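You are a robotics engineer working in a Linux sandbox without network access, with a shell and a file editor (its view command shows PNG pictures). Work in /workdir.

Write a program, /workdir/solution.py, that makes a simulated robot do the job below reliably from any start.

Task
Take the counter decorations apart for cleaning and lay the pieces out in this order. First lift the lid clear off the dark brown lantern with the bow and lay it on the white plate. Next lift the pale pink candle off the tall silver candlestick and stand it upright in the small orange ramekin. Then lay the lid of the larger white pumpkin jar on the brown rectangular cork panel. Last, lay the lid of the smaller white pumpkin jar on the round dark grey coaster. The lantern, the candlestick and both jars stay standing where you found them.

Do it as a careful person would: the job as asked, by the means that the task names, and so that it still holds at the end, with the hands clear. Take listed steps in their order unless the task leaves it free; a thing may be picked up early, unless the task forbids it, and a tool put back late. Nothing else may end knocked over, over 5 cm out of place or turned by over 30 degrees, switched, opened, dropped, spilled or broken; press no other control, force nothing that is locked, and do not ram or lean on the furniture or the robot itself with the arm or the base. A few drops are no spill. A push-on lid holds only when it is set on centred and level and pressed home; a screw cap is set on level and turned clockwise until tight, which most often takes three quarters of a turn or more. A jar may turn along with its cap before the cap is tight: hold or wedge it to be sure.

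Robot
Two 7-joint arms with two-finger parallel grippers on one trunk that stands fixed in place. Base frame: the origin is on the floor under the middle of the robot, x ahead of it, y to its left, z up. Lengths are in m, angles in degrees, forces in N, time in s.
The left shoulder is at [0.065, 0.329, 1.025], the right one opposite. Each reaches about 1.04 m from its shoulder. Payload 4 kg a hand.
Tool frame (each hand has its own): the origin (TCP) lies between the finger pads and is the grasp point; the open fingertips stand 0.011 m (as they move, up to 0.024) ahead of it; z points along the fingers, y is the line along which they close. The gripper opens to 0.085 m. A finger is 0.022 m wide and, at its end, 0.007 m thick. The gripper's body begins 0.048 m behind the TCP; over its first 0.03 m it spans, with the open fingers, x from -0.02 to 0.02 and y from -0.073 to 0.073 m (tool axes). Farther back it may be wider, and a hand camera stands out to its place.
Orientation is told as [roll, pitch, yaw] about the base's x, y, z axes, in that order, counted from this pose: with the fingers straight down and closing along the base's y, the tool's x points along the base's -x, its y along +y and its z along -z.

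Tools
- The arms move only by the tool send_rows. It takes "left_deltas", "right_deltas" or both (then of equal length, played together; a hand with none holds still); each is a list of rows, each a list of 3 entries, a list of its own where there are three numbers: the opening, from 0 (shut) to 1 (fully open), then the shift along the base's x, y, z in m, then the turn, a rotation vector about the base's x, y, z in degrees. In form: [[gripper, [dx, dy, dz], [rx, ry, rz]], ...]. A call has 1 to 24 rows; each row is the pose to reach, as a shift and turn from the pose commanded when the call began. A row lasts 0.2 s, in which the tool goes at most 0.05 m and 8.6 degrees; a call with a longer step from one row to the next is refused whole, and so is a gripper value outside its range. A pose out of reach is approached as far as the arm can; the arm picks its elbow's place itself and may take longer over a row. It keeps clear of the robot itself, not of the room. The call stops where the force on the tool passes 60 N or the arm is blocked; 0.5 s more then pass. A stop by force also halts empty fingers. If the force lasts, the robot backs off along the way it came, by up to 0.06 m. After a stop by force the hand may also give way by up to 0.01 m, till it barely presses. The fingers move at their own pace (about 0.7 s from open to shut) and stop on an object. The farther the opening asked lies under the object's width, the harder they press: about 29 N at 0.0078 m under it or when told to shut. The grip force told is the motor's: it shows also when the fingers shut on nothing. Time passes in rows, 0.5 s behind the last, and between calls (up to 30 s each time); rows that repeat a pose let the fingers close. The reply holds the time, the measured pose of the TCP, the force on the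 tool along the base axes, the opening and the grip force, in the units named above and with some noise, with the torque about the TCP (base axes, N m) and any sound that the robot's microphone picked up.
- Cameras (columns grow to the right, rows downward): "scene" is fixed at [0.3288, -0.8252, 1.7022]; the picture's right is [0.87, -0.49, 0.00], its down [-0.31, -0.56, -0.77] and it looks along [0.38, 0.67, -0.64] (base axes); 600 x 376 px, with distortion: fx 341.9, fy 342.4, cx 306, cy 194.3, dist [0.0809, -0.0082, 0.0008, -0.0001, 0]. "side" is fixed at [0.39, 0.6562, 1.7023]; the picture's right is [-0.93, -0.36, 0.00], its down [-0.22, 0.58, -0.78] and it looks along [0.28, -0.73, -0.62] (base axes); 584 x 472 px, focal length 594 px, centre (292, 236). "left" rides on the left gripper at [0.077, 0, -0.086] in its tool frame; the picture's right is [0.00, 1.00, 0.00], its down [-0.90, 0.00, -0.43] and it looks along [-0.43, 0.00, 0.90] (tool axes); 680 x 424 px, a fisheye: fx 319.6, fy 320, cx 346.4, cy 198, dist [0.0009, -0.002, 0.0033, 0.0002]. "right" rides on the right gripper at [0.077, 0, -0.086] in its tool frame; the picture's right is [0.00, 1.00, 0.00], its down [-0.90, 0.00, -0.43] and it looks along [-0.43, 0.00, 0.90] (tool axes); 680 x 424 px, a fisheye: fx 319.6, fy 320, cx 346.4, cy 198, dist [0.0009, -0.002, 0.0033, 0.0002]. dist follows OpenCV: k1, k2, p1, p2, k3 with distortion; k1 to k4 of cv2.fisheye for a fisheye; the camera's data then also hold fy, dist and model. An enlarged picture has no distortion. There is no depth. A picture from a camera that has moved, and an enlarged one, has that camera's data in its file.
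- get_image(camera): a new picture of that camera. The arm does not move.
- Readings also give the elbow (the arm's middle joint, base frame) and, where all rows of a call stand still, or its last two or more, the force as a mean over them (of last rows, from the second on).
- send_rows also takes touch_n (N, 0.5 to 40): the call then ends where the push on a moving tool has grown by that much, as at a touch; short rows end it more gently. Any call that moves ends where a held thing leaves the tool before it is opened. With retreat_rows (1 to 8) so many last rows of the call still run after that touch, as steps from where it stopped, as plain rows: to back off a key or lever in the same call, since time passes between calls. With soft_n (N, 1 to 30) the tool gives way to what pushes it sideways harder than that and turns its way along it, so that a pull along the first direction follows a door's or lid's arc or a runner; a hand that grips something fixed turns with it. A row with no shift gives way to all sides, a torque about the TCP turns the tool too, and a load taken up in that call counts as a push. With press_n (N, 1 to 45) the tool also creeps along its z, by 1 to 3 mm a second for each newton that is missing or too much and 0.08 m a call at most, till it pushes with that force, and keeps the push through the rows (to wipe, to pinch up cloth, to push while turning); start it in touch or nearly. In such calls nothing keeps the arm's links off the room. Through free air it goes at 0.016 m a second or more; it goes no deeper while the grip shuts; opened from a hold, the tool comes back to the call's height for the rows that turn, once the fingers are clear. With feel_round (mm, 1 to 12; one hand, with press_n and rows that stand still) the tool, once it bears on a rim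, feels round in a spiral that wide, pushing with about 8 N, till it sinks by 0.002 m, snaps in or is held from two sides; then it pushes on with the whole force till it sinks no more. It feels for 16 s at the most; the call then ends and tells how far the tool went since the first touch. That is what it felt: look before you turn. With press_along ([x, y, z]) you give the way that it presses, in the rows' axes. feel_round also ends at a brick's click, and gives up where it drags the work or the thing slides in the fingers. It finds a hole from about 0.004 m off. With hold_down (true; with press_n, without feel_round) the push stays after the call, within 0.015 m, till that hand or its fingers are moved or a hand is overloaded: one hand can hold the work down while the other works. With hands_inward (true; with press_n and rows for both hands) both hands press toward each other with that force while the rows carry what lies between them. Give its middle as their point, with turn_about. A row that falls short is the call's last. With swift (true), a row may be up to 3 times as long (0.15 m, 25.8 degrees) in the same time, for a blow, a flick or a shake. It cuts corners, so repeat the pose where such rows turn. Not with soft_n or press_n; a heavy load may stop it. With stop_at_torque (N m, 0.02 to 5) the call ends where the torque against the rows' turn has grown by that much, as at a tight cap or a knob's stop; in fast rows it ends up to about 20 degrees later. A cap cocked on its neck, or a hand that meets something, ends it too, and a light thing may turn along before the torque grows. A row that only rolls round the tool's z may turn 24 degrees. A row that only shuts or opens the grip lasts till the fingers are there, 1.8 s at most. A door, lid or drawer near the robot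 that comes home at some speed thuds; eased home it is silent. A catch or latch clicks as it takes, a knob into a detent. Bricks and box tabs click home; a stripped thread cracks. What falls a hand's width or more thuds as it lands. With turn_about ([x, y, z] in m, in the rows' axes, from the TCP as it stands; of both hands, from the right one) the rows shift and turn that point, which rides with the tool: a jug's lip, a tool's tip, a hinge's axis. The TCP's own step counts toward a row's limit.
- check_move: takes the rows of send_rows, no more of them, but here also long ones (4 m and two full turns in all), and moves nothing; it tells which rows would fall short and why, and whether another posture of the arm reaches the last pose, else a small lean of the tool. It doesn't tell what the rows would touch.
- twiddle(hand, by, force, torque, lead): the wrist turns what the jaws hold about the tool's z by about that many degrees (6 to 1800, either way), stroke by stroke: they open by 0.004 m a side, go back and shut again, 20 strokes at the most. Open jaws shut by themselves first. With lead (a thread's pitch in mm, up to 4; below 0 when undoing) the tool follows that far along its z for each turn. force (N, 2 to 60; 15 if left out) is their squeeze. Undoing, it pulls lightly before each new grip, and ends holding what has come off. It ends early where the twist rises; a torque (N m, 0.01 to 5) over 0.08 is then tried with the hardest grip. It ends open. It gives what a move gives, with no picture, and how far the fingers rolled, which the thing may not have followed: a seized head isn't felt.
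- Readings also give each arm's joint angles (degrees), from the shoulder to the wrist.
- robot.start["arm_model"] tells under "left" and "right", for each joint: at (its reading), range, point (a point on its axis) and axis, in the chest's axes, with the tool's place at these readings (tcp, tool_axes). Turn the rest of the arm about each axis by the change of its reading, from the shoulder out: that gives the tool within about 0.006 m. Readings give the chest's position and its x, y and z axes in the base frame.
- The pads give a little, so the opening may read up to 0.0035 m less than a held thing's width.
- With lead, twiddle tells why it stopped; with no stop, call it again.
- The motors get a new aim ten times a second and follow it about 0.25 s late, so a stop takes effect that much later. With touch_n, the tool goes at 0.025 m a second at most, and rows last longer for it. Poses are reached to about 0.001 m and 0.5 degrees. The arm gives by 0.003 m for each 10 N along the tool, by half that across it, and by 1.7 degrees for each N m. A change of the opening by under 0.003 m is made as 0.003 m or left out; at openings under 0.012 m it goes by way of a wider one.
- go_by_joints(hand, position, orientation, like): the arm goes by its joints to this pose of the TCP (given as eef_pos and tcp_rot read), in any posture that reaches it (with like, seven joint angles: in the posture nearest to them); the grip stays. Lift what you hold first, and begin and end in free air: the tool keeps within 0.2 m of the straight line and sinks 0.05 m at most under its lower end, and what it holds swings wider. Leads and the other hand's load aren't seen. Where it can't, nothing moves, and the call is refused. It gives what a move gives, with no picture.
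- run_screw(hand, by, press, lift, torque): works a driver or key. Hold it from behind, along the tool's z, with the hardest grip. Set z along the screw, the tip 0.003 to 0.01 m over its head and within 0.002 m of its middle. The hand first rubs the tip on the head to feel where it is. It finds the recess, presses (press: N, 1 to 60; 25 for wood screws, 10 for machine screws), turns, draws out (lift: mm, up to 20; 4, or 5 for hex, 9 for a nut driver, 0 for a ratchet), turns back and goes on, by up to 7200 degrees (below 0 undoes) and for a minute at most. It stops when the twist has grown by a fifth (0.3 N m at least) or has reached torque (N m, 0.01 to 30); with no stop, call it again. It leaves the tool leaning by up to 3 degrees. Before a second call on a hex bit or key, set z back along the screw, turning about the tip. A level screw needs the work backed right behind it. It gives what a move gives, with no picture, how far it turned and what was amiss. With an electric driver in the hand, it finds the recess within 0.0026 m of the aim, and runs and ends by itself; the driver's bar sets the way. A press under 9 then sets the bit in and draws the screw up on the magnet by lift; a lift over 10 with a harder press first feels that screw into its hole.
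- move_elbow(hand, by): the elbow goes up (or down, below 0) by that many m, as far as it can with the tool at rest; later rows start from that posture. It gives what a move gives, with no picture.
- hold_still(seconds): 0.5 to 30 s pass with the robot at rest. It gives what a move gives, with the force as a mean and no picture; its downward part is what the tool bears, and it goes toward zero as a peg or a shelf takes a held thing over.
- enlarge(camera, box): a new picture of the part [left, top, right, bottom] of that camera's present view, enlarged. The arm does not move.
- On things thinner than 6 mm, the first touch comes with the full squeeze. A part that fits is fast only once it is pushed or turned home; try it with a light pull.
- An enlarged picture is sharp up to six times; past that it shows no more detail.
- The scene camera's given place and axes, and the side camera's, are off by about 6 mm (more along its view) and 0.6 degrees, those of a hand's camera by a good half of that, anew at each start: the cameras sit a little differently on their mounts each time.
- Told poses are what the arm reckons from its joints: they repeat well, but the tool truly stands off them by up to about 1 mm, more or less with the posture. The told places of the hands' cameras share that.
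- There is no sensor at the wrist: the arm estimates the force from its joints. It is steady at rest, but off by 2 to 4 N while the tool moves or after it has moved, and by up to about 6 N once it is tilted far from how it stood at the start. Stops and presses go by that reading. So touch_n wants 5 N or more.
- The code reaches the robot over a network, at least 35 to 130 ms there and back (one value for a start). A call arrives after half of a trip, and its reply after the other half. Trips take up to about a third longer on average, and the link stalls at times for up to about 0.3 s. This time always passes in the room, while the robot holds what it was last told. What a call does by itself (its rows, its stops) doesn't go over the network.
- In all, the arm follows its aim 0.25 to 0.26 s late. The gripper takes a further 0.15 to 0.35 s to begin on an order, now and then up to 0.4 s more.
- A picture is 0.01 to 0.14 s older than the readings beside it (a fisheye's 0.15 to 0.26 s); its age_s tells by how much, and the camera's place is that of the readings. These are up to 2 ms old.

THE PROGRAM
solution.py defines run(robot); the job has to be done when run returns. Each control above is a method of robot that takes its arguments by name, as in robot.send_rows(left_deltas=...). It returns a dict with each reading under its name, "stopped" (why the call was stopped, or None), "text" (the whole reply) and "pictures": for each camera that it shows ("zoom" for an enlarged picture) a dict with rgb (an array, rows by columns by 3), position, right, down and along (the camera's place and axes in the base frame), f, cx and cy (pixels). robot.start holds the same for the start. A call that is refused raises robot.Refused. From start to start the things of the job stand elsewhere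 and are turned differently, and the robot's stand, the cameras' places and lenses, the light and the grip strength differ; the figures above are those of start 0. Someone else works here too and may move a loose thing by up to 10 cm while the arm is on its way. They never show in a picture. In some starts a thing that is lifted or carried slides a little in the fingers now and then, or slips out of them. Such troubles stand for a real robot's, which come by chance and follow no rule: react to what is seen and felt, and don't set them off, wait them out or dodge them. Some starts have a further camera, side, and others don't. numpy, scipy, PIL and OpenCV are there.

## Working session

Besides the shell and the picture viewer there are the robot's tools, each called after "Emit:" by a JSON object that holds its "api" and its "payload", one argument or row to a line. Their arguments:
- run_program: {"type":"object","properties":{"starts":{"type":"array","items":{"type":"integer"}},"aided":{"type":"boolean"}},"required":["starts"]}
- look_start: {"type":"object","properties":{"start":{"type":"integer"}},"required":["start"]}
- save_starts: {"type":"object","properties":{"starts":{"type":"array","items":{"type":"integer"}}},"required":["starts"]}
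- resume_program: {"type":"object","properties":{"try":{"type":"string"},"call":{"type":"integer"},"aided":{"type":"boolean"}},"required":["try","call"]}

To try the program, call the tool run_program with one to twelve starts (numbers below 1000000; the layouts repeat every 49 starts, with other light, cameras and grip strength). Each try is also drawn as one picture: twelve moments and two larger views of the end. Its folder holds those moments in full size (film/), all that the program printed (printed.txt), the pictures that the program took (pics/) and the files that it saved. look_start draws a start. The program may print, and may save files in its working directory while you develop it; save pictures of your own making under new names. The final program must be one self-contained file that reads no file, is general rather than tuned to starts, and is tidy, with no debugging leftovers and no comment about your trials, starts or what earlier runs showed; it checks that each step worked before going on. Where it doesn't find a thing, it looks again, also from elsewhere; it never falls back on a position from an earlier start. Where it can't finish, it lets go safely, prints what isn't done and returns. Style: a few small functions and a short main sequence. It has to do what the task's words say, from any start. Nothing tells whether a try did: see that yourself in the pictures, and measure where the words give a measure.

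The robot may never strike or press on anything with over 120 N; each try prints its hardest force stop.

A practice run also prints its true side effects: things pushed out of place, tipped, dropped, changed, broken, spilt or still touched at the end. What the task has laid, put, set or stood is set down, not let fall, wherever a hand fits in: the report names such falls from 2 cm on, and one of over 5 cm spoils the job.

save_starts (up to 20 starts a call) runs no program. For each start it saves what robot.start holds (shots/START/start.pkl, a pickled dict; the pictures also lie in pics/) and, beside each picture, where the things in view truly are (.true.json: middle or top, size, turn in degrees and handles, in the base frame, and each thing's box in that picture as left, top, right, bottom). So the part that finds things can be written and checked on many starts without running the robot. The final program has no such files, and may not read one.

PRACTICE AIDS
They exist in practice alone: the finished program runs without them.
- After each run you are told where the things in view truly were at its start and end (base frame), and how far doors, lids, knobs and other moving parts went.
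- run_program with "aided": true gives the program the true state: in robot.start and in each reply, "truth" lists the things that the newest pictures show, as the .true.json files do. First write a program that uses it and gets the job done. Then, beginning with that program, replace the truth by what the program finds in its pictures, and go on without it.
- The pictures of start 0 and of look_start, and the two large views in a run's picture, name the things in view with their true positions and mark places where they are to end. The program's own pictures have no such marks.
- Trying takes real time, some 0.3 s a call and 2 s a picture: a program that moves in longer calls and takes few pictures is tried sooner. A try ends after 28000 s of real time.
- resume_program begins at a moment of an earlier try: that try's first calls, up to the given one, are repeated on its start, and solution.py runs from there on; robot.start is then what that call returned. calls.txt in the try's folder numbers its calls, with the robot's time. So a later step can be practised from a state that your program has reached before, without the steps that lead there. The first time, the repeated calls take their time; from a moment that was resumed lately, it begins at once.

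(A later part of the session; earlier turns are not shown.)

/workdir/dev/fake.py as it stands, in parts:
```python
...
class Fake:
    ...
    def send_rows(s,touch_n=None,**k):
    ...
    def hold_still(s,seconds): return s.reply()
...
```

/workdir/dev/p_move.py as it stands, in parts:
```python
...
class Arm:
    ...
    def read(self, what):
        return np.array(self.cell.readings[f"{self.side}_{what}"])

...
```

View /workdir/start0/pics/000_scene.png

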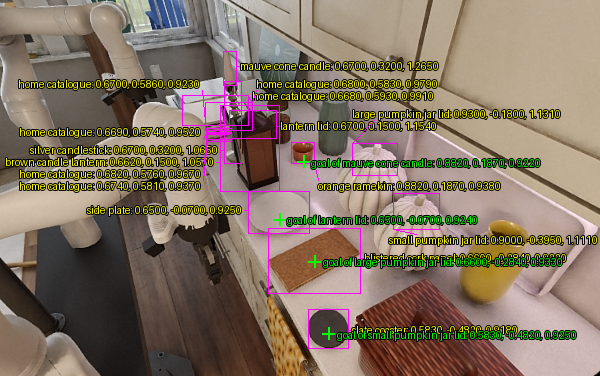

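View /workdir/start0/pics/000_side.png

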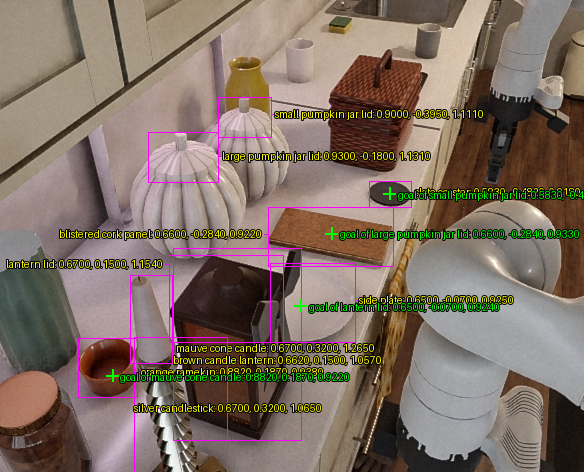

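```bash
cd /workdir; cat /tmp/fa.txt /tmp/fb.txt | awk '/== start/{printf "\n%s:", $3} /gap/{for(i=1;i<=NF;i++) if($i=="gap" && $(i+1)<0.012) printf " %s%s/%s=%s", substr($1,1,1), substr($3,1,1), $2, $(i+1)}'; echo; awk '/== start 7/,/== start 9/' /tmp/fa.txt
```

```text
0: tl/13=0.004
1: tl/13=0.004
2: tl/13=0.004 cr/30=0.011
4: tl/13=0.004
5: tl/13=0.004 cr/29=0.007
6: tl/13=0.004
7: tl/13=0.004 cr/30=0.011 tr/72=-0.051
8: tl/13=0.004 cr/30=0.010 tr/72=-0.053
9: tl/13=0.004 cr/30=0.010
10: tl/13=0.004
11: tl/13=0.004
12: tl/13=0.004 cr/29=0.008
13: tl/13=0.004 cr/29=0.008
14: tl/13=0.004
15: tl/13=0.004
16: tl/13=0.004
17: tl/13=0.004 cr/29=0.011
18: tl/13=0.004
19: tl/13=0.004
20: tl/13=0.004
21: tl/13=0.004 cr/29=0.009 cr/61=0.007
22: tl/13=0.004 cr/29=0.008
23: tl/13=0.004 cr/29=0.011
24: tl/13=0.004
25: tl/13=0.004
26: tl/13=0.004 cr/62=0.006
27: tl/13=0.004
28: tl/13=0.004
29: tl/13=0.004 cr/29=0.011
30: tl/13=0.004
31: tl/13=0.004
32: tl/13=0.004
33: tl/13=0.004 cr/61=0.008
34: tl/13=0.004
35: tl/13=0.004
== start 7
choose 9 left [ 0.668   0.2501  1.226  -2.7718 25.5263] gap 0.028 cpu 106
travel 9 left [ 0.668   0.2501  1.266  -2.7718 25.5263] gap 0.058 cpu 107
  HOLD 13 lantern lid [-0.0163 -0.      0.0388] tilt 0.0 w 0.0417 tcp [ 0.676   0.2501  1.226  -2.7718 25.5263]
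choose 13 left [ 0.648   0.0299  0.991  -0.4714 25.5262] gap 0.020 cpu 108
travel 13 left [ 0.641   0.03    1.1608 -0.4714 25.5262] gap 0.004 cpu 109
choose 14 right [ 0.577  -0.1935  1.0559 71.9069 69.    ] gap 0.068 cpu 109
travel 14 right [ 0.577  -0.1935  1.0559 71.9069 69.    ] gap 0.068 cpu 109
  rows 18 left [ 0.648   0.0299  0.9916 -0.4714 25.5262] [ 0.648   0.0299  0.979  -0.4714 25.5262] [ 12.4094  41.7541 -41.2117  71.1677  49.384   61.9947 -59.978 ] touch
touch 18 left [ 0.     -0.      0.0006 -0.     -0.    ]
travel 20 right [ 0.3  -0.33  1.3   0.   60.  ] gap 0.068 cpu 109
travel 22 left [ 0.3   0.33  1.3   0.   60.  ] gap 0.035 cpu 109
choose 25 right [ 0.6696  0.4197  1.32   42.737  90.    ] gap 0.034 cpu 110
travel 25 right [ 0.6035  0.3586  1.31   42.737  90.    ] gap 0.050 cpu 110
  HOLD 30 candle [-0.025  -0.      0.0005] tilt 0.0 w 0.023 tcp [ 0.6696  0.4197  1.32   42.737  90.0007]
choose 30 right [ 0.8193  0.1878  0.9939 68.2412 86.2008] gap 0.011 cpu 111
travel 30 right [ 0.8148  0.1765  1.1883 68.2412 86.2008] gap 0.038 cpu 111
choose 31 left [ 0.5178  0.0156  1.1232 29.2237 69.    ] gap 0.067 cpu 112
travel 31 left [ 0.5178  0.0156  1.1232 29.2237 69.    ] gap 0.067 cpu 112
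  rows 35 right [ 0.8193  0.1878  0.9944 68.2412 86.2008] [ 0.8193  0.1878  0.9819 68.2412 86.2008] [  4.4489  83.6375 -63.1919  41.6793 139.1954 -27.4754 -70.123 ] touch
touch 35 right [-0.     -0.      0.0006 -0.      0.    ]
travel 37 left [ 0.3   0.33  1.3   0.   60.  ] gap 0.067 cpu 112
travel 39 right [ 0.3  -0.33  1.3   0.   60.  ] gap 0.058 cpu 113
choose 43 right [ 0.9234 -0.0799  1.1875 -1.2412 69.1995] gap 0.039 cpu 114
travel 43 right [ 0.8393 -0.078   1.2094 -1.2412 69.1995] gap 0.039 cpu 114
  HOLD 47 large lid [-0.0224 -0.      0.0156] tilt 0.0 w 0.023 tcp [ 0.9234 -0.0799  1.1875 -1.2412 69.1995]
choose 47 right [  0.6638  -0.1587   0.9875 -19.0085  69.1995] gap 0.023 cpu 114
travel 47 right [  0.6628  -0.1584   1.1524 -19.0085  69.1995] gap 0.037 cpu 115
choose 48 left [  0.5703   0.0298   1.0443 -62.2943  69.    ] gap 0.038 cpu 115
travel 48 left [  0.5703   0.0298   1.0443 -62.2943  69.    ] gap 0.038 cpu 116
  rows 52 right [  0.6638  -0.1587   0.988  -19.0085  69.1995] [  0.6638  -0.1587   0.9755 -19.0085  69.1995] [  44.369    36.8875    8.1295  110.2772  104.824    50.8527 -147.3377] touch
touch 52 right [ 0.      0.      0.0006 -0.     -0.    ]
travel 54 left [ 0.3   0.33  1.3   0.   60.  ] gap 0.037 cpu 117
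travel 56 right [ 0.3  -0.33  1.3   0.   60.  ] gap 0.208 cpu 117
choose 59 right [ 0.8952 -0.2949  1.169  -1.6572 63.8518] gap 0.042 cpu 118
travel 59 right [ 0.8144 -0.2925  1.1987 -1.6572 63.8518] gap 0.051 cpu 119
choose 63 right [  0.6334  -0.3805   0.981  -41.3405  63.8517] gap 0.015 cpu 120
travel 63 right [  0.5911  -0.3434   1.1252 -41.3405  63.8517] gap 0.038 cpu 121
choose 64 left [  0.6738  -0.0363   1.1495 -96.0402  66.8178] gap 0.024 cpu 121
travel 64 left [  0.6738  -0.0363   1.1495 -96.0402  66.8178] gap 0.023 cpu 122
  rows 68 right [  0.6334  -0.3805   0.9816 -41.3405  63.8517] [  0.6334  -0.3805   0.969  -41.3405  63.8517] [ 66.0107  55.0742  76.3675 117.6942  -3.2375   0.4579 -59.3249] touch
touch 68 right [-0.     -0.      0.0006  0.     -0.    ]
travel 70 left [ 0.3   0.33  1.3   0.   60.  ] gap 0.023 cpu 123
travel 72 right [ 0.3  -0.33  1.3   0.   60.  ] gap -0.051 cpu 124
TROUBLE no clear way for the arm
after small lid [  0.637   -0.3837   0.9231 -90.       0.       0.9536]
== start 8
choose 9 left [ 0.668   0.2501  1.226  -2.7382 25.6317] gap 0.028 cpu 124
travel 9 left [ 0.668   0.2501  1.266  -2.7382 25.6317] gap 0.058 cpu 125
  HOLD 13 lantern lid [-0.0163 -0.      0.0387] tilt 0.0 w 0.0417 tcp [ 0.676   0.2501  1.226  -2.7382 25.6317]
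choose 13 left [ 0.6479  0.0301  0.991  -2.7861 25.6317] gap 0.020 cpu 126
travel 13 left [ 0.6458  0.0302  1.161  -2.7861 25.6317] gap 0.004 cpu 126
choose 14 right [ 0.5753 -0.186   1.0512 70.921  69.    ] gap 0.073 cpu 127
travel 14 right [ 0.5753 -0.186   1.0512 70.921  69.    ] gap 0.073 cpu 127
  rows 18 left [ 0.6479  0.0301  0.9916 -2.7861 25.6317] [ 0.6479  0.0301  0.979  -2.7861 25.6317] [ 11.3318  41.5599 -42.1238  72.0376  49.4146  60.9095 -57.8582] touch
touch 18 left [ 0.     -0.      0.0006 -0.     -0.    ]
travel 20 right [ 0.3  -0.33  1.3   0.   60.  ] gap 0.073 cpu 127
travel 22 left [ 0.3   0.33  1.3   0.   60.  ] gap 0.032 cpu 127
choose 25 right [ 0.6696  0.4197  1.32   42.737  90.    ] gap 0.034 cpu 127
travel 25 right [ 0.6035  0.3586  1.31   42.737  90.    ] gap 0.050 cpu 128
  HOLD 30 candle [-0.025  -0.      0.0005] tilt 0.0 w 0.023 tcp [ 0.6696  0.4197  1.32   42.737  90.0006]
choose 30 right [ 0.9625  0.1225  0.9936  8.3695 83.4025] gap 0.010 cpu 128
travel 30 right [ 0.9311  0.1179  1.1846  8.3695 83.4025] gap 0.038 cpu 129
choose 31 left [  0.8068   0.3709   1.1526 -59.4344  60.3275] gap 0.022 cpu 129
travel 31 left [  0.8068   0.3709   1.1526 -59.4344  60.3275] gap 0.017 cpu 131
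  rows 35 right [ 0.9625  0.1225  0.9941  8.3695 83.4025] [ 0.9625  0.1225  0.9816  8.3695 83.4025] [ 30.1268  82.9274 -30.5811  19.438  123.9948  31.4613 -97.791 ] touch
touch 35 right [ 0.      0.      0.0006 -0.     -0.    ]
travel 37 left [ 0.3   0.33  1.3   0.   60.  ] gap 0.020 cpu 132
travel 39 right [ 0.3  -0.33  1.3   0.   60.  ] gap 0.053 cpu 132
choose 43 right [ 0.9234 -0.0799  1.1875 -1.2412 69.1995] gap 0.039 cpu 133
travel 43 right [ 0.8393 -0.078   1.2094 -1.2412 69.1995] gap 0.039 cpu 133
  HOLD 47 large lid [-0.0224 -0.      0.0156] tilt 0.0 w 0.023 tcp [ 0.9234 -0.0799  1.1875 -1.2412 69.1995]
choose 47 right [  0.6642  -0.1585   0.9875 -17.3605  69.1995] gap 0.023 cpu 133
travel 47 right [  0.6642  -0.1585   1.1525 -17.3605  69.1995] gap 0.037 cpu 134
choose 48 left [  0.5726   0.0146   1.0342 -60.8614  69.    ] gap 0.047 cpu 134
travel 48 left [  0.5726   0.0146   1.0342 -60.8614  69.    ] gap 0.046 cpu 135
  rows 52 right [  0.6642  -0.1585   0.988  -17.3605  69.1995] [  0.6642  -0.1585   0.9755 -17.3605  69.1995] [  43.5197   36.3149    7.7847  111.5789  107.8402   50.1617 -148.8745] touch
touch 52 right [ 0.      0.      0.0006 -0.     -0.    ]
travel 54 left [ 0.3   0.33  1.3   0.   60.  ] gap 0.047 cpu 136
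travel 56 right [ 0.3  -0.33  1.3   0.   60.  ] gap 0.207 cpu 136
choose 59 right [ 0.8952 -0.2949  1.169  -1.6572 63.8518] gap 0.042 cpu 137
travel 59 right [ 0.8144 -0.2925  1.1987 -1.6572 63.8518] gap 0.051 cpu 138
choose 63 right [  0.6071  -0.346    0.981  -36.9827  63.8518] gap 0.015 cpu 139
travel 63 right [  0.6056  -0.3449   1.138  -36.9827  63.8518] gap 0.038 cpu 140
choose 64 left [  0.5519  -0.0612   1.0919 -78.4022  69.    ] gap 0.046 cpu 140
travel 64 left [  0.5519  -0.0612   1.0919 -78.4022  69.    ] gap 0.046 cpu 140
  rows 68 right [  0.6071  -0.346    0.9816 -36.9827  63.8518] [  0.6071  -0.346    0.969  -36.9827  63.8518] [ 72.9204  53.7231  78.1407 123.2629  -2.9094  -2.8004 -58.7675] touch
touch 68 right [-0.     -0.      0.0006  0.     -0.    ]
travel 70 left [ 0.3   0.33  1.3   0.   60.  ] gap 0.046 cpu 140
travel 72 right [ 0.3  -0.33  1.3   0.   60.  ] gap -0.053 cpu 141
TROUBLE no clear way for the arm
after small lid [  0.611   -0.3489   0.9231 -90.       0.       0.9536]
== start 9
```

```bash
cd /workdir; cat dev/p_head.py dev/p_move.py dev/p_job0.py dev/p_aid.py > solution.py; python3 -c "import ast;ast.parse(open('solution.py').read())"; ls runs
```

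```text
003_start0
003_start2
004_start2
005_start2
006_start3
```

Emit:
{"api": "run_program", "payload": {
  "starts": [0,5,21],
  "aided": true
}}

```text
start 0: the program ran to its end; ended at 222 s after 111 calls; force stops 0; side effects: none; picture: runs/007_start0/film.png
truly, at the start (base frame, m): lantern lid middle [0.67, 0.15, 1.154], turned -90.0 degrees; side plate middle [0.65, -0.07, 0.925], turned -90.0 degrees; mauve cone candle middle [0.67, 0.32, 1.265], turned -90.0 degrees; orange ramekin middle [0.882, 0.187, 0.938], turned 70.0 degrees; large pumpkin jar lid middle [0.93, -0.18, 1.131], turned -90.0 degrees; blistered cork panel middle [0.66, -0.284, 0.922], turned -176.0 degrees; small pumpkin jar lid middle [0.9, -0.395, 1.111], turned -90.0 degrees; slate coaster middle [0.583, -0.482, 0.918], turned 87.0 degrees; silver candlestick middle [0.67, 0.32, 1.065], turned -90.0 degrees; brown candle lantern middle [0.662, 0.15, 1.057], turned -90.0 degrees; home catalogue middle [0.668, 0.593, 0.991], turned -96.0 degrees; home catalogue middle [0.669, 0.574, 0.952], turned -86.0 degrees; home catalogue middle [0.68, 0.583, 0.979], turned -90.0 degrees; home catalogue middle [0.682, 0.576, 0.967], turned -89.0 degrees; home catalogue middle [0.674, 0.581, 0.937], turned -86.0 degrees; home catalogue middle [0.67, 0.586, 0.923], turned -95.0 degrees
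truly, at the end (base frame, m): lantern lid middle [0.652, -0.069, 0.952], turned -90.0 degrees; side plate middle [0.65, -0.07, 0.925], turned -90.0 degrees; mauve cone candle middle [0.882, 0.187, 0.969], turned -52.0 degrees; orange ramekin middle [0.882, 0.187, 0.938], turned 70.0 degrees; large pumpkin jar lid middle [0.661, -0.282, 0.961], turned -118.0 degrees; blistered cork panel middle [0.66, -0.284, 0.922], turned -176.0 degrees; small pumpkin jar lid middle [0.583, -0.479, 0.953], turned -68.0 degrees; slate coaster middle [0.583, -0.482, 0.918], turned 87.0 degrees
truly, parts that move: baking cabinet top drawer slides from 0 (shut) to 420 (open) mm: 0 at the start, 0 to 0 on the way, 0 at the end; sewing basket lid turns from 0 (shut) to 100 (open) degrees: -0 at the start, -0 to -0 on the way, -0 at the end; china cupboard right door turns from 0 (shut) to 100 (open) degrees: 0 at the start, 0 to 0 on the way, 0 at the end
0.1859  1.2107  3.7531 68.4605] gap 0.036 cpu 9
  HOLD 66 large lid [-0.0239 -0.0009  0.0167] tilt 7.0 w 0.0216 tcp [ 0.9234 -0.1801  1.1854  3.7929 68.2058]
  rows 66 right [ 0.9234 -0.1801  1.1854  3.7929 68.2058] [ 0.9237 -0.1804  1.1877  3.7531 68.4605] [12.3, 41.7, -1.1, 55.3, 31.9, 17.4, -33.1] None
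choose 66 right [  0.6543  -0.2817   0.9893 -23.4704  68.4605] gap 0.023 cpu 9
travel 66 right [  0.6481  -0.279    1.1541 -23.4704  68.4605] gap 0.033 cpu 10
choose 68 left [  0.58    -0.0975   1.0363 -66.7826  69.    ] gap 0.041 cpu 10
travel 68 left [  0.58    -0.0975   1.0363 -66.7826  69.    ] gap 0.041 cpu 11
  rows 75 right [  0.6539  -0.2811   0.997  -23.3478  68.7016] [  0.6543  -0.2817   0.9773 -23.4704  68.4605] [75.6, 69.7, 92.1, 122.0, 51.2, -24.6, -117.2] stopped in row 6 (right hand): the force on the tool changed by as much as was asked; the 
touch 75 right [-0.0004  0.0006  0.0077  0.1226  0.2411]
  HOLD 76 large lid [-0.031  -0.002   0.0195] tilt 0.0 w 0.0396 tcp [  0.654   -0.281    0.997  -23.3517  68.6016]
travel 79 left [ 0.3   0.33  1.3   0.   60.  ] gap 0.041 cpu 13
travel 81 right [ 0.3  -0.33  1.3   0.   60.  ] gap 0.216 cpu 14
choose 84 right [ 0.8957 -0.3946  1.1694 -4.9659 62.5649] gap 0.042 cpu 14
travel 84 right [ 0.8161 -0.3877  1.2008 -4.9659 62.5649] gap 0.046 cpu 16
  MOVED 88 send_rows small lid [  0.9    -0.395   1.08  -90.      0.      1.111] -> [  0.901  -0.392   1.08  -89.      1.      1.112] L [ 0.3005  0.3297  1.2998 -0.2    59.9   ] R [ 0.896  -0.3939  1.1414 -5.0225 62.7052]
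  HOLD 89 small lid [-0.025  -0.0012  0.0182] tilt 6.0 w 0.0216 tcp [ 0.8952 -0.3955  1.1676 -4.9775 62.7052]
choose 89 right [ 0.5787 -0.4814  0.9834 14.406  62.5648] gap 0.014 cpu 16
travel 89 right [ 0.5103 -0.499   1.1195 14.406  62.5648] gap 0.034 cpu 17
choose 91 left [  0.5611  -0.2836   1.026  -83.7133  69.    ] gap 0.045 cpu 18
travel 91 left [  0.5611  -0.2836   1.026  -83.7133  69.    ] gap 0.045 cpu 19
  rows 99 right [ 0.5793 -0.4813  0.9885 14.3777 62.7002] [ 0.5787 -0.4814  0.9714 14.406  62.5648] [90.3, -45.9, 110.9, 126.7, 45.1, -11.3, 12.1] stopped in row 10 (right hand): the force on the tool changed by as much as was asked; the
touch 99 right [ 0.0006  0.0001  0.0051 -0.0283  0.1353]
  HOLD 100 small lid [-0.0294 -0.0007  0.0206] tilt 0.0 w 0.0396 tcp [ 0.5785 -0.4809  0.9886 14.3777 62.7002]
travel 103 left [ 0.3   0.33  1.3   0.   60.  ] gap 0.045 cpu 21
travel 106 right [ 0.3  -0.33  1.3   0.   60.  ] gap 0.070 cpu 21

start 5: the program ran to its end; ended at 225 s after 109 calls; force stops 0; side effects: none; picture: runs/007_start5/film.png
truly, at the start (base frame, m): lantern lid middle [0.67, 0.15, 1.154], turned -90.0 degrees; side plate middle [0.65, -0.07, 0.925], turned -90.0 degrees; mauve cone candle middle [0.67, 0.32, 1.265], turned -90.0 degrees; orange ramekin middle [0.833, 0.232, 0.938], turned 0.0 degrees; large pumpkin jar lid middle [0.93, -0.18, 1.131], turned -90.0 degrees; blistered cork panel middle [0.67, -0.26, 0.922], turned 0.0 degrees; small pumpkin jar lid middle [0.9, -0.395, 1.111], turned -90.0 degrees; slate coaster middle [0.73, -0.462, 0.918], turned -103.0 degrees; silver candlestick middle [0.67, 0.32, 1.065], turned -90.0 degrees; brown candle lantern middle [0.662, 0.15, 1.057], turned -90.0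 degrees; home catalogue middle [0.668, 0.593, 0.991], turned -96.0 degrees; home catalogue middle [0.669, 0.574, 0.952], turned -86.0 degrees; home catalogue middle [0.68, 0.583, 0.979], turned -90.0 degrees; home catalogue middle [0.682, 0.576, 0.967], turned -89.0 degrees; home catalogue middle [0.674, 0.581, 0.937], turned -86.0 degrees; home catalogue middle [0.67, 0.586, 0.923], turned -95.0 degrees
truly, at the end (base frame, m): lantern lid middle [0.651, -0.07, 0.952], turned -94.0 degrees; side plate middle [0.65, -0.07, 0.925], turned -90.0 degrees; mauve cone candle middle [0.837, 0.227, 0.969], turned -45.0 degrees; orange ramekin middle [0.833, 0.232, 0.938], turned -1.0 degrees; large pumpkin jar lid middle [0.671, -0.259, 0.961], turned -112.0 degrees; blistered cork panel middle [0.67, -0.26, 0.922], turned 0.0 degrees; small pumpkin jar lid middle [0.731, -0.461, 0.953], turned -78.0 degrees; slate coaster middle [0.73, -0.462, 0.918], turned -103.0 degrees
truly, parts that move: baking cabinet top drawer slides from 0 (shut) to 420 (open) mm: 0 at the start, 0 to 0 on the way, 0 at the end; sewing basket lid turns from 0 (shut) to 100 (open) degrees: -0 at the start, -0 to -0 on the way, -0 at the end; china cupboard right door turns from 0 (shut) to 100 (open) degrees: 0 at the start, 0 to 0 on the way, 0 at the end
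ge lid [  0.93   -0.18    1.1   -90.      0.      1.131] -> [  0.931  -0.177   1.1   -90.      1.      1.132] L [ 0.2999  0.3304  1.2997 -0.1461 59.9008] R [ 0.9244 -0.1801  1.1585  3.5724 68.6005]
  HOLD 66 large lid [-0.0238 -0.0007  0.016 ] tilt 7.0 w 0.022 tcp [ 0.924  -0.18    1.187   4.0496 68.3017]
choose 66 right [  0.6649  -0.2586   0.9885 -18.2026  68.4605] gap 0.023 cpu 10
travel 66 right [  0.6599  -0.2569   1.1534 -18.2026  68.4605] gap 0.032 cpu 11
choose 68 left [  0.5768  -0.0774   1.0378 -62.9671  69.    ] gap 0.036 cpu 11
travel 68 left [  0.5768  -0.0774   1.0378 -62.9671  69.    ] gap 0.036 cpu 12
  rows 75 right [  0.6649  -0.2583   0.9954 -17.9229  68.7108] [  0.6649  -0.2586   0.9765 -18.2026  68.4605] [74.6, 63.7, 85.8, 122.2, 35.1, -24.8, -96.3] stopped in row 7 (right hand): the force on the tool changed by as much as was asked; the 
touch 75 right [-0.      0.0003  0.0069  0.2797  0.2503]
  HOLD 76 large lid [-0.0298 -0.0011  0.0182] tilt 0.0 w 0.0399 tcp [  0.665   -0.2582   0.9954 -17.893   68.4   ]
travel 79 left [ 0.3   0.33  1.3   0.   60.  ] gap 0.037 cpu 14
travel 81 right [ 0.3  -0.33  1.3   0.   60.  ] gap 0.198 cpu 15
choose 84 right [ 0.8958 -0.3946  1.1694 -5.2735 62.295 ] gap 0.042 cpu 15
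travel 84 right [ 0.8164 -0.3873  1.2013 -5.2735 62.295 ] gap 0.045 cpu 16
  MOVED 88 send_rows small lid [  0.9    -0.395   1.08  -90.      0.      1.111] -> [  0.901  -0.392   1.08  -90.      0.      1.111] L [ 0.3001  0.3301  1.2997  0.0734 60.1002] R [ 0.8968 -0.3941  1.1391 -5.4886 62.4   ]
  HOLD 89 small lid [-0.0238 -0.0005  0.0172] tilt 6.0 w 0.0217 tcp [ 0.8958 -0.3931  1.1701 -5.3115 62.3   ]
choose 89 right [ 0.7269 -0.4617  0.9811  3.6972 62.2949] gap 0.015 cpu 17
travel 89 right [ 0.694  -0.4639  1.1338  3.6972 62.2949] gap 0.036 cpu 18
choose 91 left [  0.6221  -0.2245   1.0689 -65.5716  69.    ] gap 0.047 cpu 18
travel 91 left [  0.6221  -0.2245   1.0689 -65.5716  69.    ] gap 0.047 cpu 19
  rows 98 right [ 0.7271 -0.4621  0.9876  3.6    62.3   ] [ 0.7269 -0.4617  0.9691  3.6972 62.2949] [135.4, -35.9, 150.0, 110.2, 32.4, -21.5, -4.3] stopped in row 9 (right hand): the force on the tool changed by as much as was asked; the 
touch 98 right [ 0.0002 -0.0004  0.0065 -0.0972  0.0051]
  HOLD 99 small lid [-0.0289 -0.0008  0.0196] tilt 0.0 w 0.0395 tcp [ 0.7271 -0.462   0.9877  3.5115 62.3   ]
travel 102 left [ 0.3   0.33  1.3   0.   60.  ] gap 0.048 cpu 21
travel 104 right [ 0.3  -0.33  1.3   0.   60.  ] gap 0.061 cpu 21

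start 21: the program ran to its end; ended at 101 s after 47 calls; force stops 0; side effects: stick candle tipped; stick candle was dropped, not set down; picture: runs/007_start21/film.png
truly, at the start (base frame, m): lantern lid middle [0.62, 0.2, 1.154], turned -90.0 degrees; side plate middle [0.6, -0.02, 0.925], turned -90.0 degrees; mauve cone candle middle [0.62, 0.37, 1.265], turned -90.0 degrees; orange ramekin middle [0.947, 0.054, 0.938], turned 110.0 degrees; large pumpkin jar lid middle [0.88, -0.13, 1.131], turned -90.0 degrees; blistered cork panel middle [0.62, -0.21, 0.922], turned 0.0 degrees; small pumpkin jar lid middle [0.85, -0.345, 1.111], turned -90.0 degrees; slate coaster middle [0.569, -0.337, 0.918], turned 7.0 degrees; silver candlestick middle [0.62, 0.37, 1.065], turned -90.0 degrees; brown candle lantern middle [0.612, 0.2, 1.057], turned -90.0 degrees; sewing basket lid middle [0.629, -0.64, 1.094], turned to -0.0 degrees (shut 0.0, open 100.0); home catalogue middle [0.618, 0.643, 0.991], turned -96.0 degrees; home catalogue middle [0.619, 0.624, 0.952], turned -86.0 degrees; home catalogue middle [0.63, 0.633, 0.979], turned -90.0 degrees; home catalogue middle [0.632, 0.626, 0.967], turned -89.0 degrees; wicker sewing basket middle [0.63, -0.64, 0.997], turned -90.0 degrees
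truly, at the end (base frame, m): lantern lid middle [0.6, -0.023, 0.952], turned -87.0 degrees; side plate middle [0.6, -0.02, 0.925], turned -90.0 degrees; mauve cone candle middle [0.787, 0.208, 0.928], turned -33.0 degrees; orange ramekin middle [0.947, 0.054, 0.938], turned 110.0 degrees; large pumpkin jar lid middle [0.88, -0.13, 1.131], turned -90.0 degrees; blistered cork panel middle [0.62, -0.21, 0.922], turned 0.0 degrees; small pumpkin jar lid middle [0.85, -0.345, 1.111], turned -90.0 degrees; slate coaster middle [0.569, -0.337, 0.918], turned 7.0 degrees; brown candle lantern middle [0.612, 0.2, 1.057], turned -90.0 degrees; lantern candle middle [0.62, 0.2, 0.991], turned -100.0 degrees; ribbed green jar middle [0.97, 0.23, 1.027], turned -90.0 degrees; silver candlestick middle [0.62, 0.37, 1.065], turned -90.0 degrees; potpourri jar middle [0.81, 0.405, 1.0], turned -90.0 degrees; large pumpkin jar middle [0.88, -0.13, 1.007], turned -90.0 degrees
truly, parts that move: sewing basket lid turns from 0 (shut) to 100 (open) degrees: -0 at the start, -0 to -0 on the way, -0 at the end; baking cabinet top drawer slides from 0 (shut) to 420 (open) mm: 0 at the start, 0 to 0 on the way, 0 at the end; china cupboard right door turns from 0 (shut) to 100 (open) degrees: 0 at the start, 0 to 0 on the way, 0 at the end
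choose 14 left [ 0.6187  0.2001  1.226  -2.203  24.0964] gap 0.030 cpu 1
travel 14 left [ 0.6187  0.2001  1.266  -2.203  24.0964] gap 0.050 cpu 1
  HOLD 19 lantern lid [-0.0157  0.0015  0.0382] tilt 0.0 w 0.0411 tcp [ 0.6269  0.1995  1.2253 -2.1595 23.9001]
choose 19 left [ 0.5988 -0.0208  0.9911  0.5185 24.0964] gap 0.020 cpu 2
travel 19 left [ 0.5915 -0.0208  1.1609  0.5185 24.0964] gap 0.004 cpu 2
choose 21 right [ 0.5295 -0.2545  1.0626 73.2725 69.    ] gap 0.062 cpu 3
travel 21 right [ 0.5295 -0.2545  1.0626 73.2725 69.    ] gap 0.062 cpu 3
  rows 28 left [ 0.5988 -0.0204  0.9936  0.5348 24.401 ] [ 0.5988 -0.0208  0.9791  0.5185 24.0964] [17.2, 42.5, -46.2, 71.5, 53.0, 67.5, -69.3] stopped in row 13 (left hand): the force on the tool changed by as much as was asked; the 
touch 28 left [-0.      0.0004  0.0025  0.0162  0.3046]
travel 32 right [ 0.3  -0.33  1.3   0.   60.  ] gap 0.060 cpu 3
travel 34 left [ 0.3   0.33  1.3   0.   60.  ] gap 0.055 cpu 4
choose 37 right [ 0.6222  0.3718  1.3252 39.516  76.0817] gap 0.045 cpu 4
travel 37 right [ 0.5548  0.3162  1.3369 39.516  76.0817] gap 0.060 cpu 5
  HOLD 42 candle [-0.0511  0.0038  0.0095] tilt 4.0 w 0.0184 tcp [ 0.6218  0.3727  1.3249 39.5943 76.3001]
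choose 42 right [ 0.9438  0.0588  1.     -0.1829 78.5123] gap 0.011 cpu 5
travel 42 right [ 0.9113  0.0589  1.1909 -0.1829 78.5123] gap 0.035 cpu 6
  HOLD 43 candle [-0.3099 -0.0391  0.1351] tilt 95.0 w 0.0 tcp [ 0.7442  0.1496  1.2605 21.6104 76.9003]
  SOUND 43 ['heard: thud', 'stopped in row 10 (right hand): the held thing left the tool; the commanded pose is now the measured one']
  rows 43 right [ 0.7442  0.1496  1.2605 21.6104 76.9003] [ 0.9113  0.0589  1.1909 -0.1829 78.5123] [26.8, 37.6, -31.8, 62.9, 93.9, 33.7, -80.5] stopped in row 10 (right hand): the held thing left the tool; the commanded pose is now th
TROUBLE the right arm fell short: stopped in row 10 (right hand): the held thing left the tool; the commanded pose is now the measured one
after candle [  0.787   0.208   0.901 -33.     95.      0.928]
```

```bash
cd /workdir/runs; grep -E "HOLD|MOVED|SOUND|choose" 007_start0/printed.txt | head -24 | cut -c1-220; echo; grep -E "candle" 007_start5/printed.txt | cut -c1-220;  sed -n 36,48p 007_start21/calls.txt | cut -c1-260; ls 007_start21 007_start21/film
```

```text
choose 14 left [ 0.667   0.15    1.226  -0.6205 27.8614] gap 0.027 cpu 1
  HOLD 19 lantern lid [-0.0166  0.0002  0.0382] tilt 0.0 w 0.0411 tcp [ 0.6749  0.1493  1.2265 -0.6466 27.8001]
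choose 19 left [ 0.6474 -0.0688  0.9906 -0.9797 27.8614] gap 0.020 cpu 3
  HOLD 20 lantern lid [-0.0121  0.0006  0.0396] tilt 13.0 w 0.0408 tcp [ 0.6341 -0.0672  1.1596 -0.9469 28.0001]
choose 21 right [ 0.5811 -0.2973  1.0575 73.1377 69.    ] gap 0.059 cpu 3
  HOLD 28 lantern lid [-0.0159  0.0006  0.039 ] tilt 1.0 w 0.0405 tcp [ 0.6477 -0.0684  0.9939 -0.6    28.    ]
choose 37 right [ 0.6717  0.3209  1.3241 27.8499 79.3241] gap 0.048 cpu 4
  HOLD 42 candle [-0.028   0.0003  0.0036] tilt 0.0 w 0.0231 tcp [ 0.6714  0.3211  1.3242 28.     79.2   ]
choose 42 right [ 0.8838  0.1891  0.9975 58.1888 78.6777] gap 0.012 cpu 5
choose 44 left [  0.7166   0.4043   1.2378 -52.7227  49.5993] gap 0.031 cpu 6
choose 61 right [ 0.9237 -0.1804  1.1877  3.7531 68.4605] gap 0.036 cpu 8
  HOLD 66 large lid [-0.0239 -0.0009  0.0167] tilt 7.0 w 0.0216 tcp [ 0.9234 -0.1801  1.1854  3.7929 68.2058]
choose 66 right [  0.6543  -0.2817   0.9893 -23.4704  68.4605] gap 0.023 cpu 9
choose 68 left [  0.58    -0.0975   1.0363 -66.7826  69.    ] gap 0.041 cpu 10
  HOLD 76 large lid [-0.031  -0.002   0.0195] tilt 0.0 w 0.0396 tcp [  0.654   -0.281    0.997  -23.3517  68.6016]
choose 84 right [ 0.8957 -0.3946  1.1694 -4.9659 62.5649] gap 0.042 cpu 14
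  MOVED 88 send_rows small lid [  0.9    -0.395   1.08  -90.      0.      1.111] -> [  0.901  -0.392   1.08  -89.      1.      1.112] L [ 0.3005  0.3297  1.2998 -0.2    59.9   ] R [ 0.896  -0.3939  1.1414 -5.0225 62.7052
  HOLD 89 small lid [-0.025  -0.0012  0.0182] tilt 6.0 w 0.0216 tcp [ 0.8952 -0.3955  1.1676 -4.9775 62.7052]
choose 89 right [ 0.5787 -0.4814  0.9834 14.406  62.5648] gap 0.014 cpu 16
choose 91 left [  0.5611  -0.2836   1.026  -83.7133  69.    ] gap 0.045 cpu 18
  HOLD 100 small lid [-0.0294 -0.0007  0.0206] tilt 0.0 w 0.0396 tcp [ 0.5785 -0.4809  0.9886 14.3777 62.7002]

  HOLD 42 candle [-0.0275  0.0001  0.0037] tilt 0.0 w 0.0234 tcp [ 0.6713  0.3208  1.3237 27.7929 79.2003]
  HOLD 52 candle [-0.0296  0.0012  0.0112] tilt 0.0 w 0.042 tcp [ 0.8328  0.2182  0.9991 72.9095 87.0224]
36 81.1 s go_by_joints
37 82.5 s send_rows
38 88.6 s send_rows
39 88.8 s get_image
40 91.2 s send_rows
41 92.8 s send_rows
42 94.3 s send_rows
43 98.4 s send_rows
44 101.0 s hold_still
45 101.1 s get_image
46 101.3 s get_image
47 101.4 s get_image
007_start21:
calls.txt
film
film.png
pics
printed.txt
shot_01.pkl
shot_02.pkl
shot_03.pkl
shot_04.pkl
shot_05.pkl
shot_06.pkl
shot_07.pkl
shot_08.pkl
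shot_09.pkl
shot_10.pkl
shot_11.pkl
shot_12.pkl
shot_13.pkl
shot_14.pkl
shot_15.pkl
shot_16.pkl
solution.py

007_start21/film:
00_0s.png
01_17s.png
02_23s.png
03_34s.png
04_46s.png
05_52s.png
06_62s.png
07_70s.png
08_83s.png
09_94s.png
10_101s.png
11_101s.png
```

View /workdir/runs/007_start21/film.png

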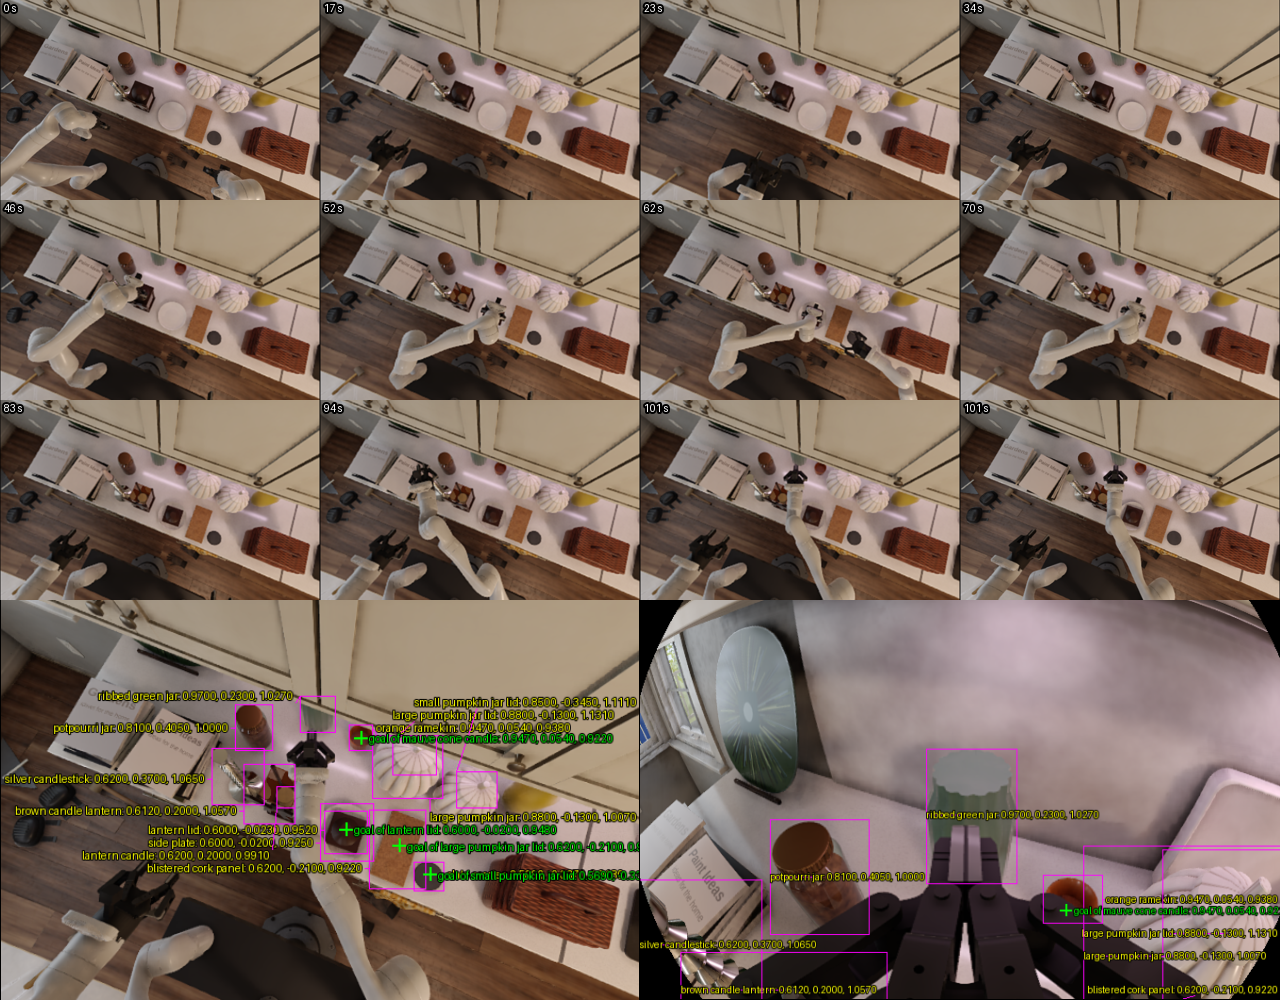

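```bash
cd /workdir; cat > dev/e2.py <<'EOF'
import numpy as np
np.set_printoptions(precision=4, suppress=True)
def run(robot):
    def show(tag, r):
        t=[t for t in r['truth'] if 'cone' in t['name']]
        p=np.array(r['right_eef_pos'])
        print(tag, round(r['clock'],1), p[2], (np.array(t[0]['centre'])-p, t[0]['tilt']) if t else None, r['right_width'], r['right_finger_force'], r.get('stopped'))
    show('start', robot.start)
    show('still', robot.hold_still(seconds=2))
    for k in range(9):
        show('up', robot.send_rows(right_deltas=[[0,[0,0,0.005],[0,0,0]]]))
    for k in range(4):
        show('still', robot.hold_still(seconds=2))
EOF
cp dev/e2.py solution.py
```

```text
(no output)
```

Emit:
{"api": "resume_program", "payload": {
  "try": "007_start21",
  "call": 41,
  "aided": true
}}

```text
start 21: the program ran to its end; ended at 116 s after 14 calls; force stops 0; side effects: stick candle is still touched; picture: runs/008_start21/film.png
truly, at the start (base frame, m): lantern lid middle [0.62, 0.2, 1.154], turned -90.0 degrees; side plate middle [0.6, -0.02, 0.925], turned -90.0 degrees; mauve cone candle middle [0.62, 0.37, 1.265], turned -90.0 degrees; orange ramekin middle [0.947, 0.054, 0.938], turned 110.0 degrees; large pumpkin jar lid middle [0.88, -0.13, 1.131], turned -90.0 degrees; blistered cork panel middle [0.62, -0.21, 0.922], turned 0.0 degrees; small pumpkin jar lid middle [0.85, -0.345, 1.111], turned -90.0 degrees; slate coaster middle [0.569, -0.337, 0.918], turned 7.0 degrees; silver candlestick middle [0.62, 0.37, 1.065], turned -90.0 degrees; brown candle lantern middle [0.612, 0.2, 1.057], turned -90.0 degrees; sewing basket lid middle [0.629, -0.64, 1.094], turned to -0.0 degrees (shut 0.0, open 100.0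); home catalogue middle [0.618, 0.643, 0.991], turned -96.0 degrees; home catalogue middle [0.619, 0.624, 0.952], turned -86.0 degrees; home catalogue middle [0.63, 0.633, 0.979], turned -90.0 degrees; home catalogue middle [0.632, 0.626, 0.967], turned -89.0 degrees; wicker sewing basket middle [0.63, -0.64, 0.997], turned -90.0 degrees
truly, at the end (base frame, m): lantern lid middle [0.6, -0.023, 0.952], turned -87.0 degrees; side plate middle [0.6, -0.02, 0.925], turned -90.0 degrees; mauve cone candle middle [0.622, 0.37, 1.301], turned -92.0 degrees; orange ramekin middle [0.947, 0.054, 0.938], turned 110.0 degrees; large pumpkin jar lid middle [0.88, -0.13, 1.131], turned -90.0 degrees; blistered cork panel middle [0.62, -0.21, 0.922], turned 0.0 degrees; small pumpkin jar lid middle [0.85, -0.345, 1.111], turned -90.0 degrees; slate coaster middle [0.569, -0.337, 0.918], turned 7.0 degrees; silver candlestick middle [0.62, 0.37, 1.065], turned -90.0 degrees; brown candle lantern middle [0.612, 0.2, 1.057], turned -90.0 degrees; lantern candle middle [0.62, 0.2, 0.991], turned -100.0 degrees; potpourri jar middle [0.81, 0.405, 1.0], turned -90.0 degrees; china cupboard right door middle [0.781, 0.36, 1.74], turned to 0.0 degrees (shut 0.0, open 100.0); home catalogue middle [0.618, 0.643, 0.991], turned -96.0 degrees; home catalogue middle [0.63, 0.633, 0.979], turned -90.0 degrees
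truly, parts that move: sewing basket lid turns from 0 (shut) to 100 (open) degrees: -0 at the start, -0 to -0 on the way, -0 at the end; baking cabinet top drawer slides from 0 (shut) to 420 (open) mm: 0 at the start, 0 to 0 on the way, 0 at the end; china cupboard right door turns from 0 (shut) to 100 (open) degrees: 0 at the start, 0 to 0 on the way, 0 at the end
start 92.8 1.2961 (array([-0.0013, -0.0015, -0.0311]), 1) 0.0224 44.3 None
still 95.5 1.2961 (array([-0.0013, -0.0015, -0.0311]), 1) 0.0224 44.2 None
up 96.3 1.3009 (array([-0.0014, -0.0016, -0.0309]), 1) 0.0224 43.7 None
up 97.1 1.306 (array([-0.0008, -0.0023, -0.034 ]), 1) 0.0224 0.5 None
up 98.7 1.312 (array([-0.0005, -0.002 , -0.041 ]), 1) 0.0204 43.3 None
up 99.5 1.3163 (array([-0.0008, -0.002 , -0.0403]), 1) 0.0204 43.7 None
up 100.3 1.3218 (array([-0.0008, -0.0017, -0.0408]), 1) 0.0204 43.3 None
up 101.1 1.3262 (array([-0.0008, -0.0018, -0.0412]), 1) 0.0204 43.6 None
up 102.7 1.3315 (array([-0.0004, -0.0015, -0.0405]), 1) 0.0204 43.7 None
up 103.5 1.336 (array([-0.0006, -0.0014, -0.041 ]), 1) 0.0204 43.3 None
up 105.1 1.3423 (array([-0.0006, -0.0012, -0.0403]), 1) 0.0204 43.7 None
still 107.7 1.342 (array([-0.0007, -0.0014, -0.041 ]), 1) 0.0204 43.4 None
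still 110.3 1.342 (array([-0.0007, -0.0014, -0.041 ]), 1) 0.0204 43.6 None
still 113.0 1.342 (array([-0.0007, -0.0014, -0.041 ]), 1) 0.0204 44.0 None
still 115.6 1.342 (array([-0.0007, -0.0014, -0.041 ]), 1) 0.0204 44.3 None
```

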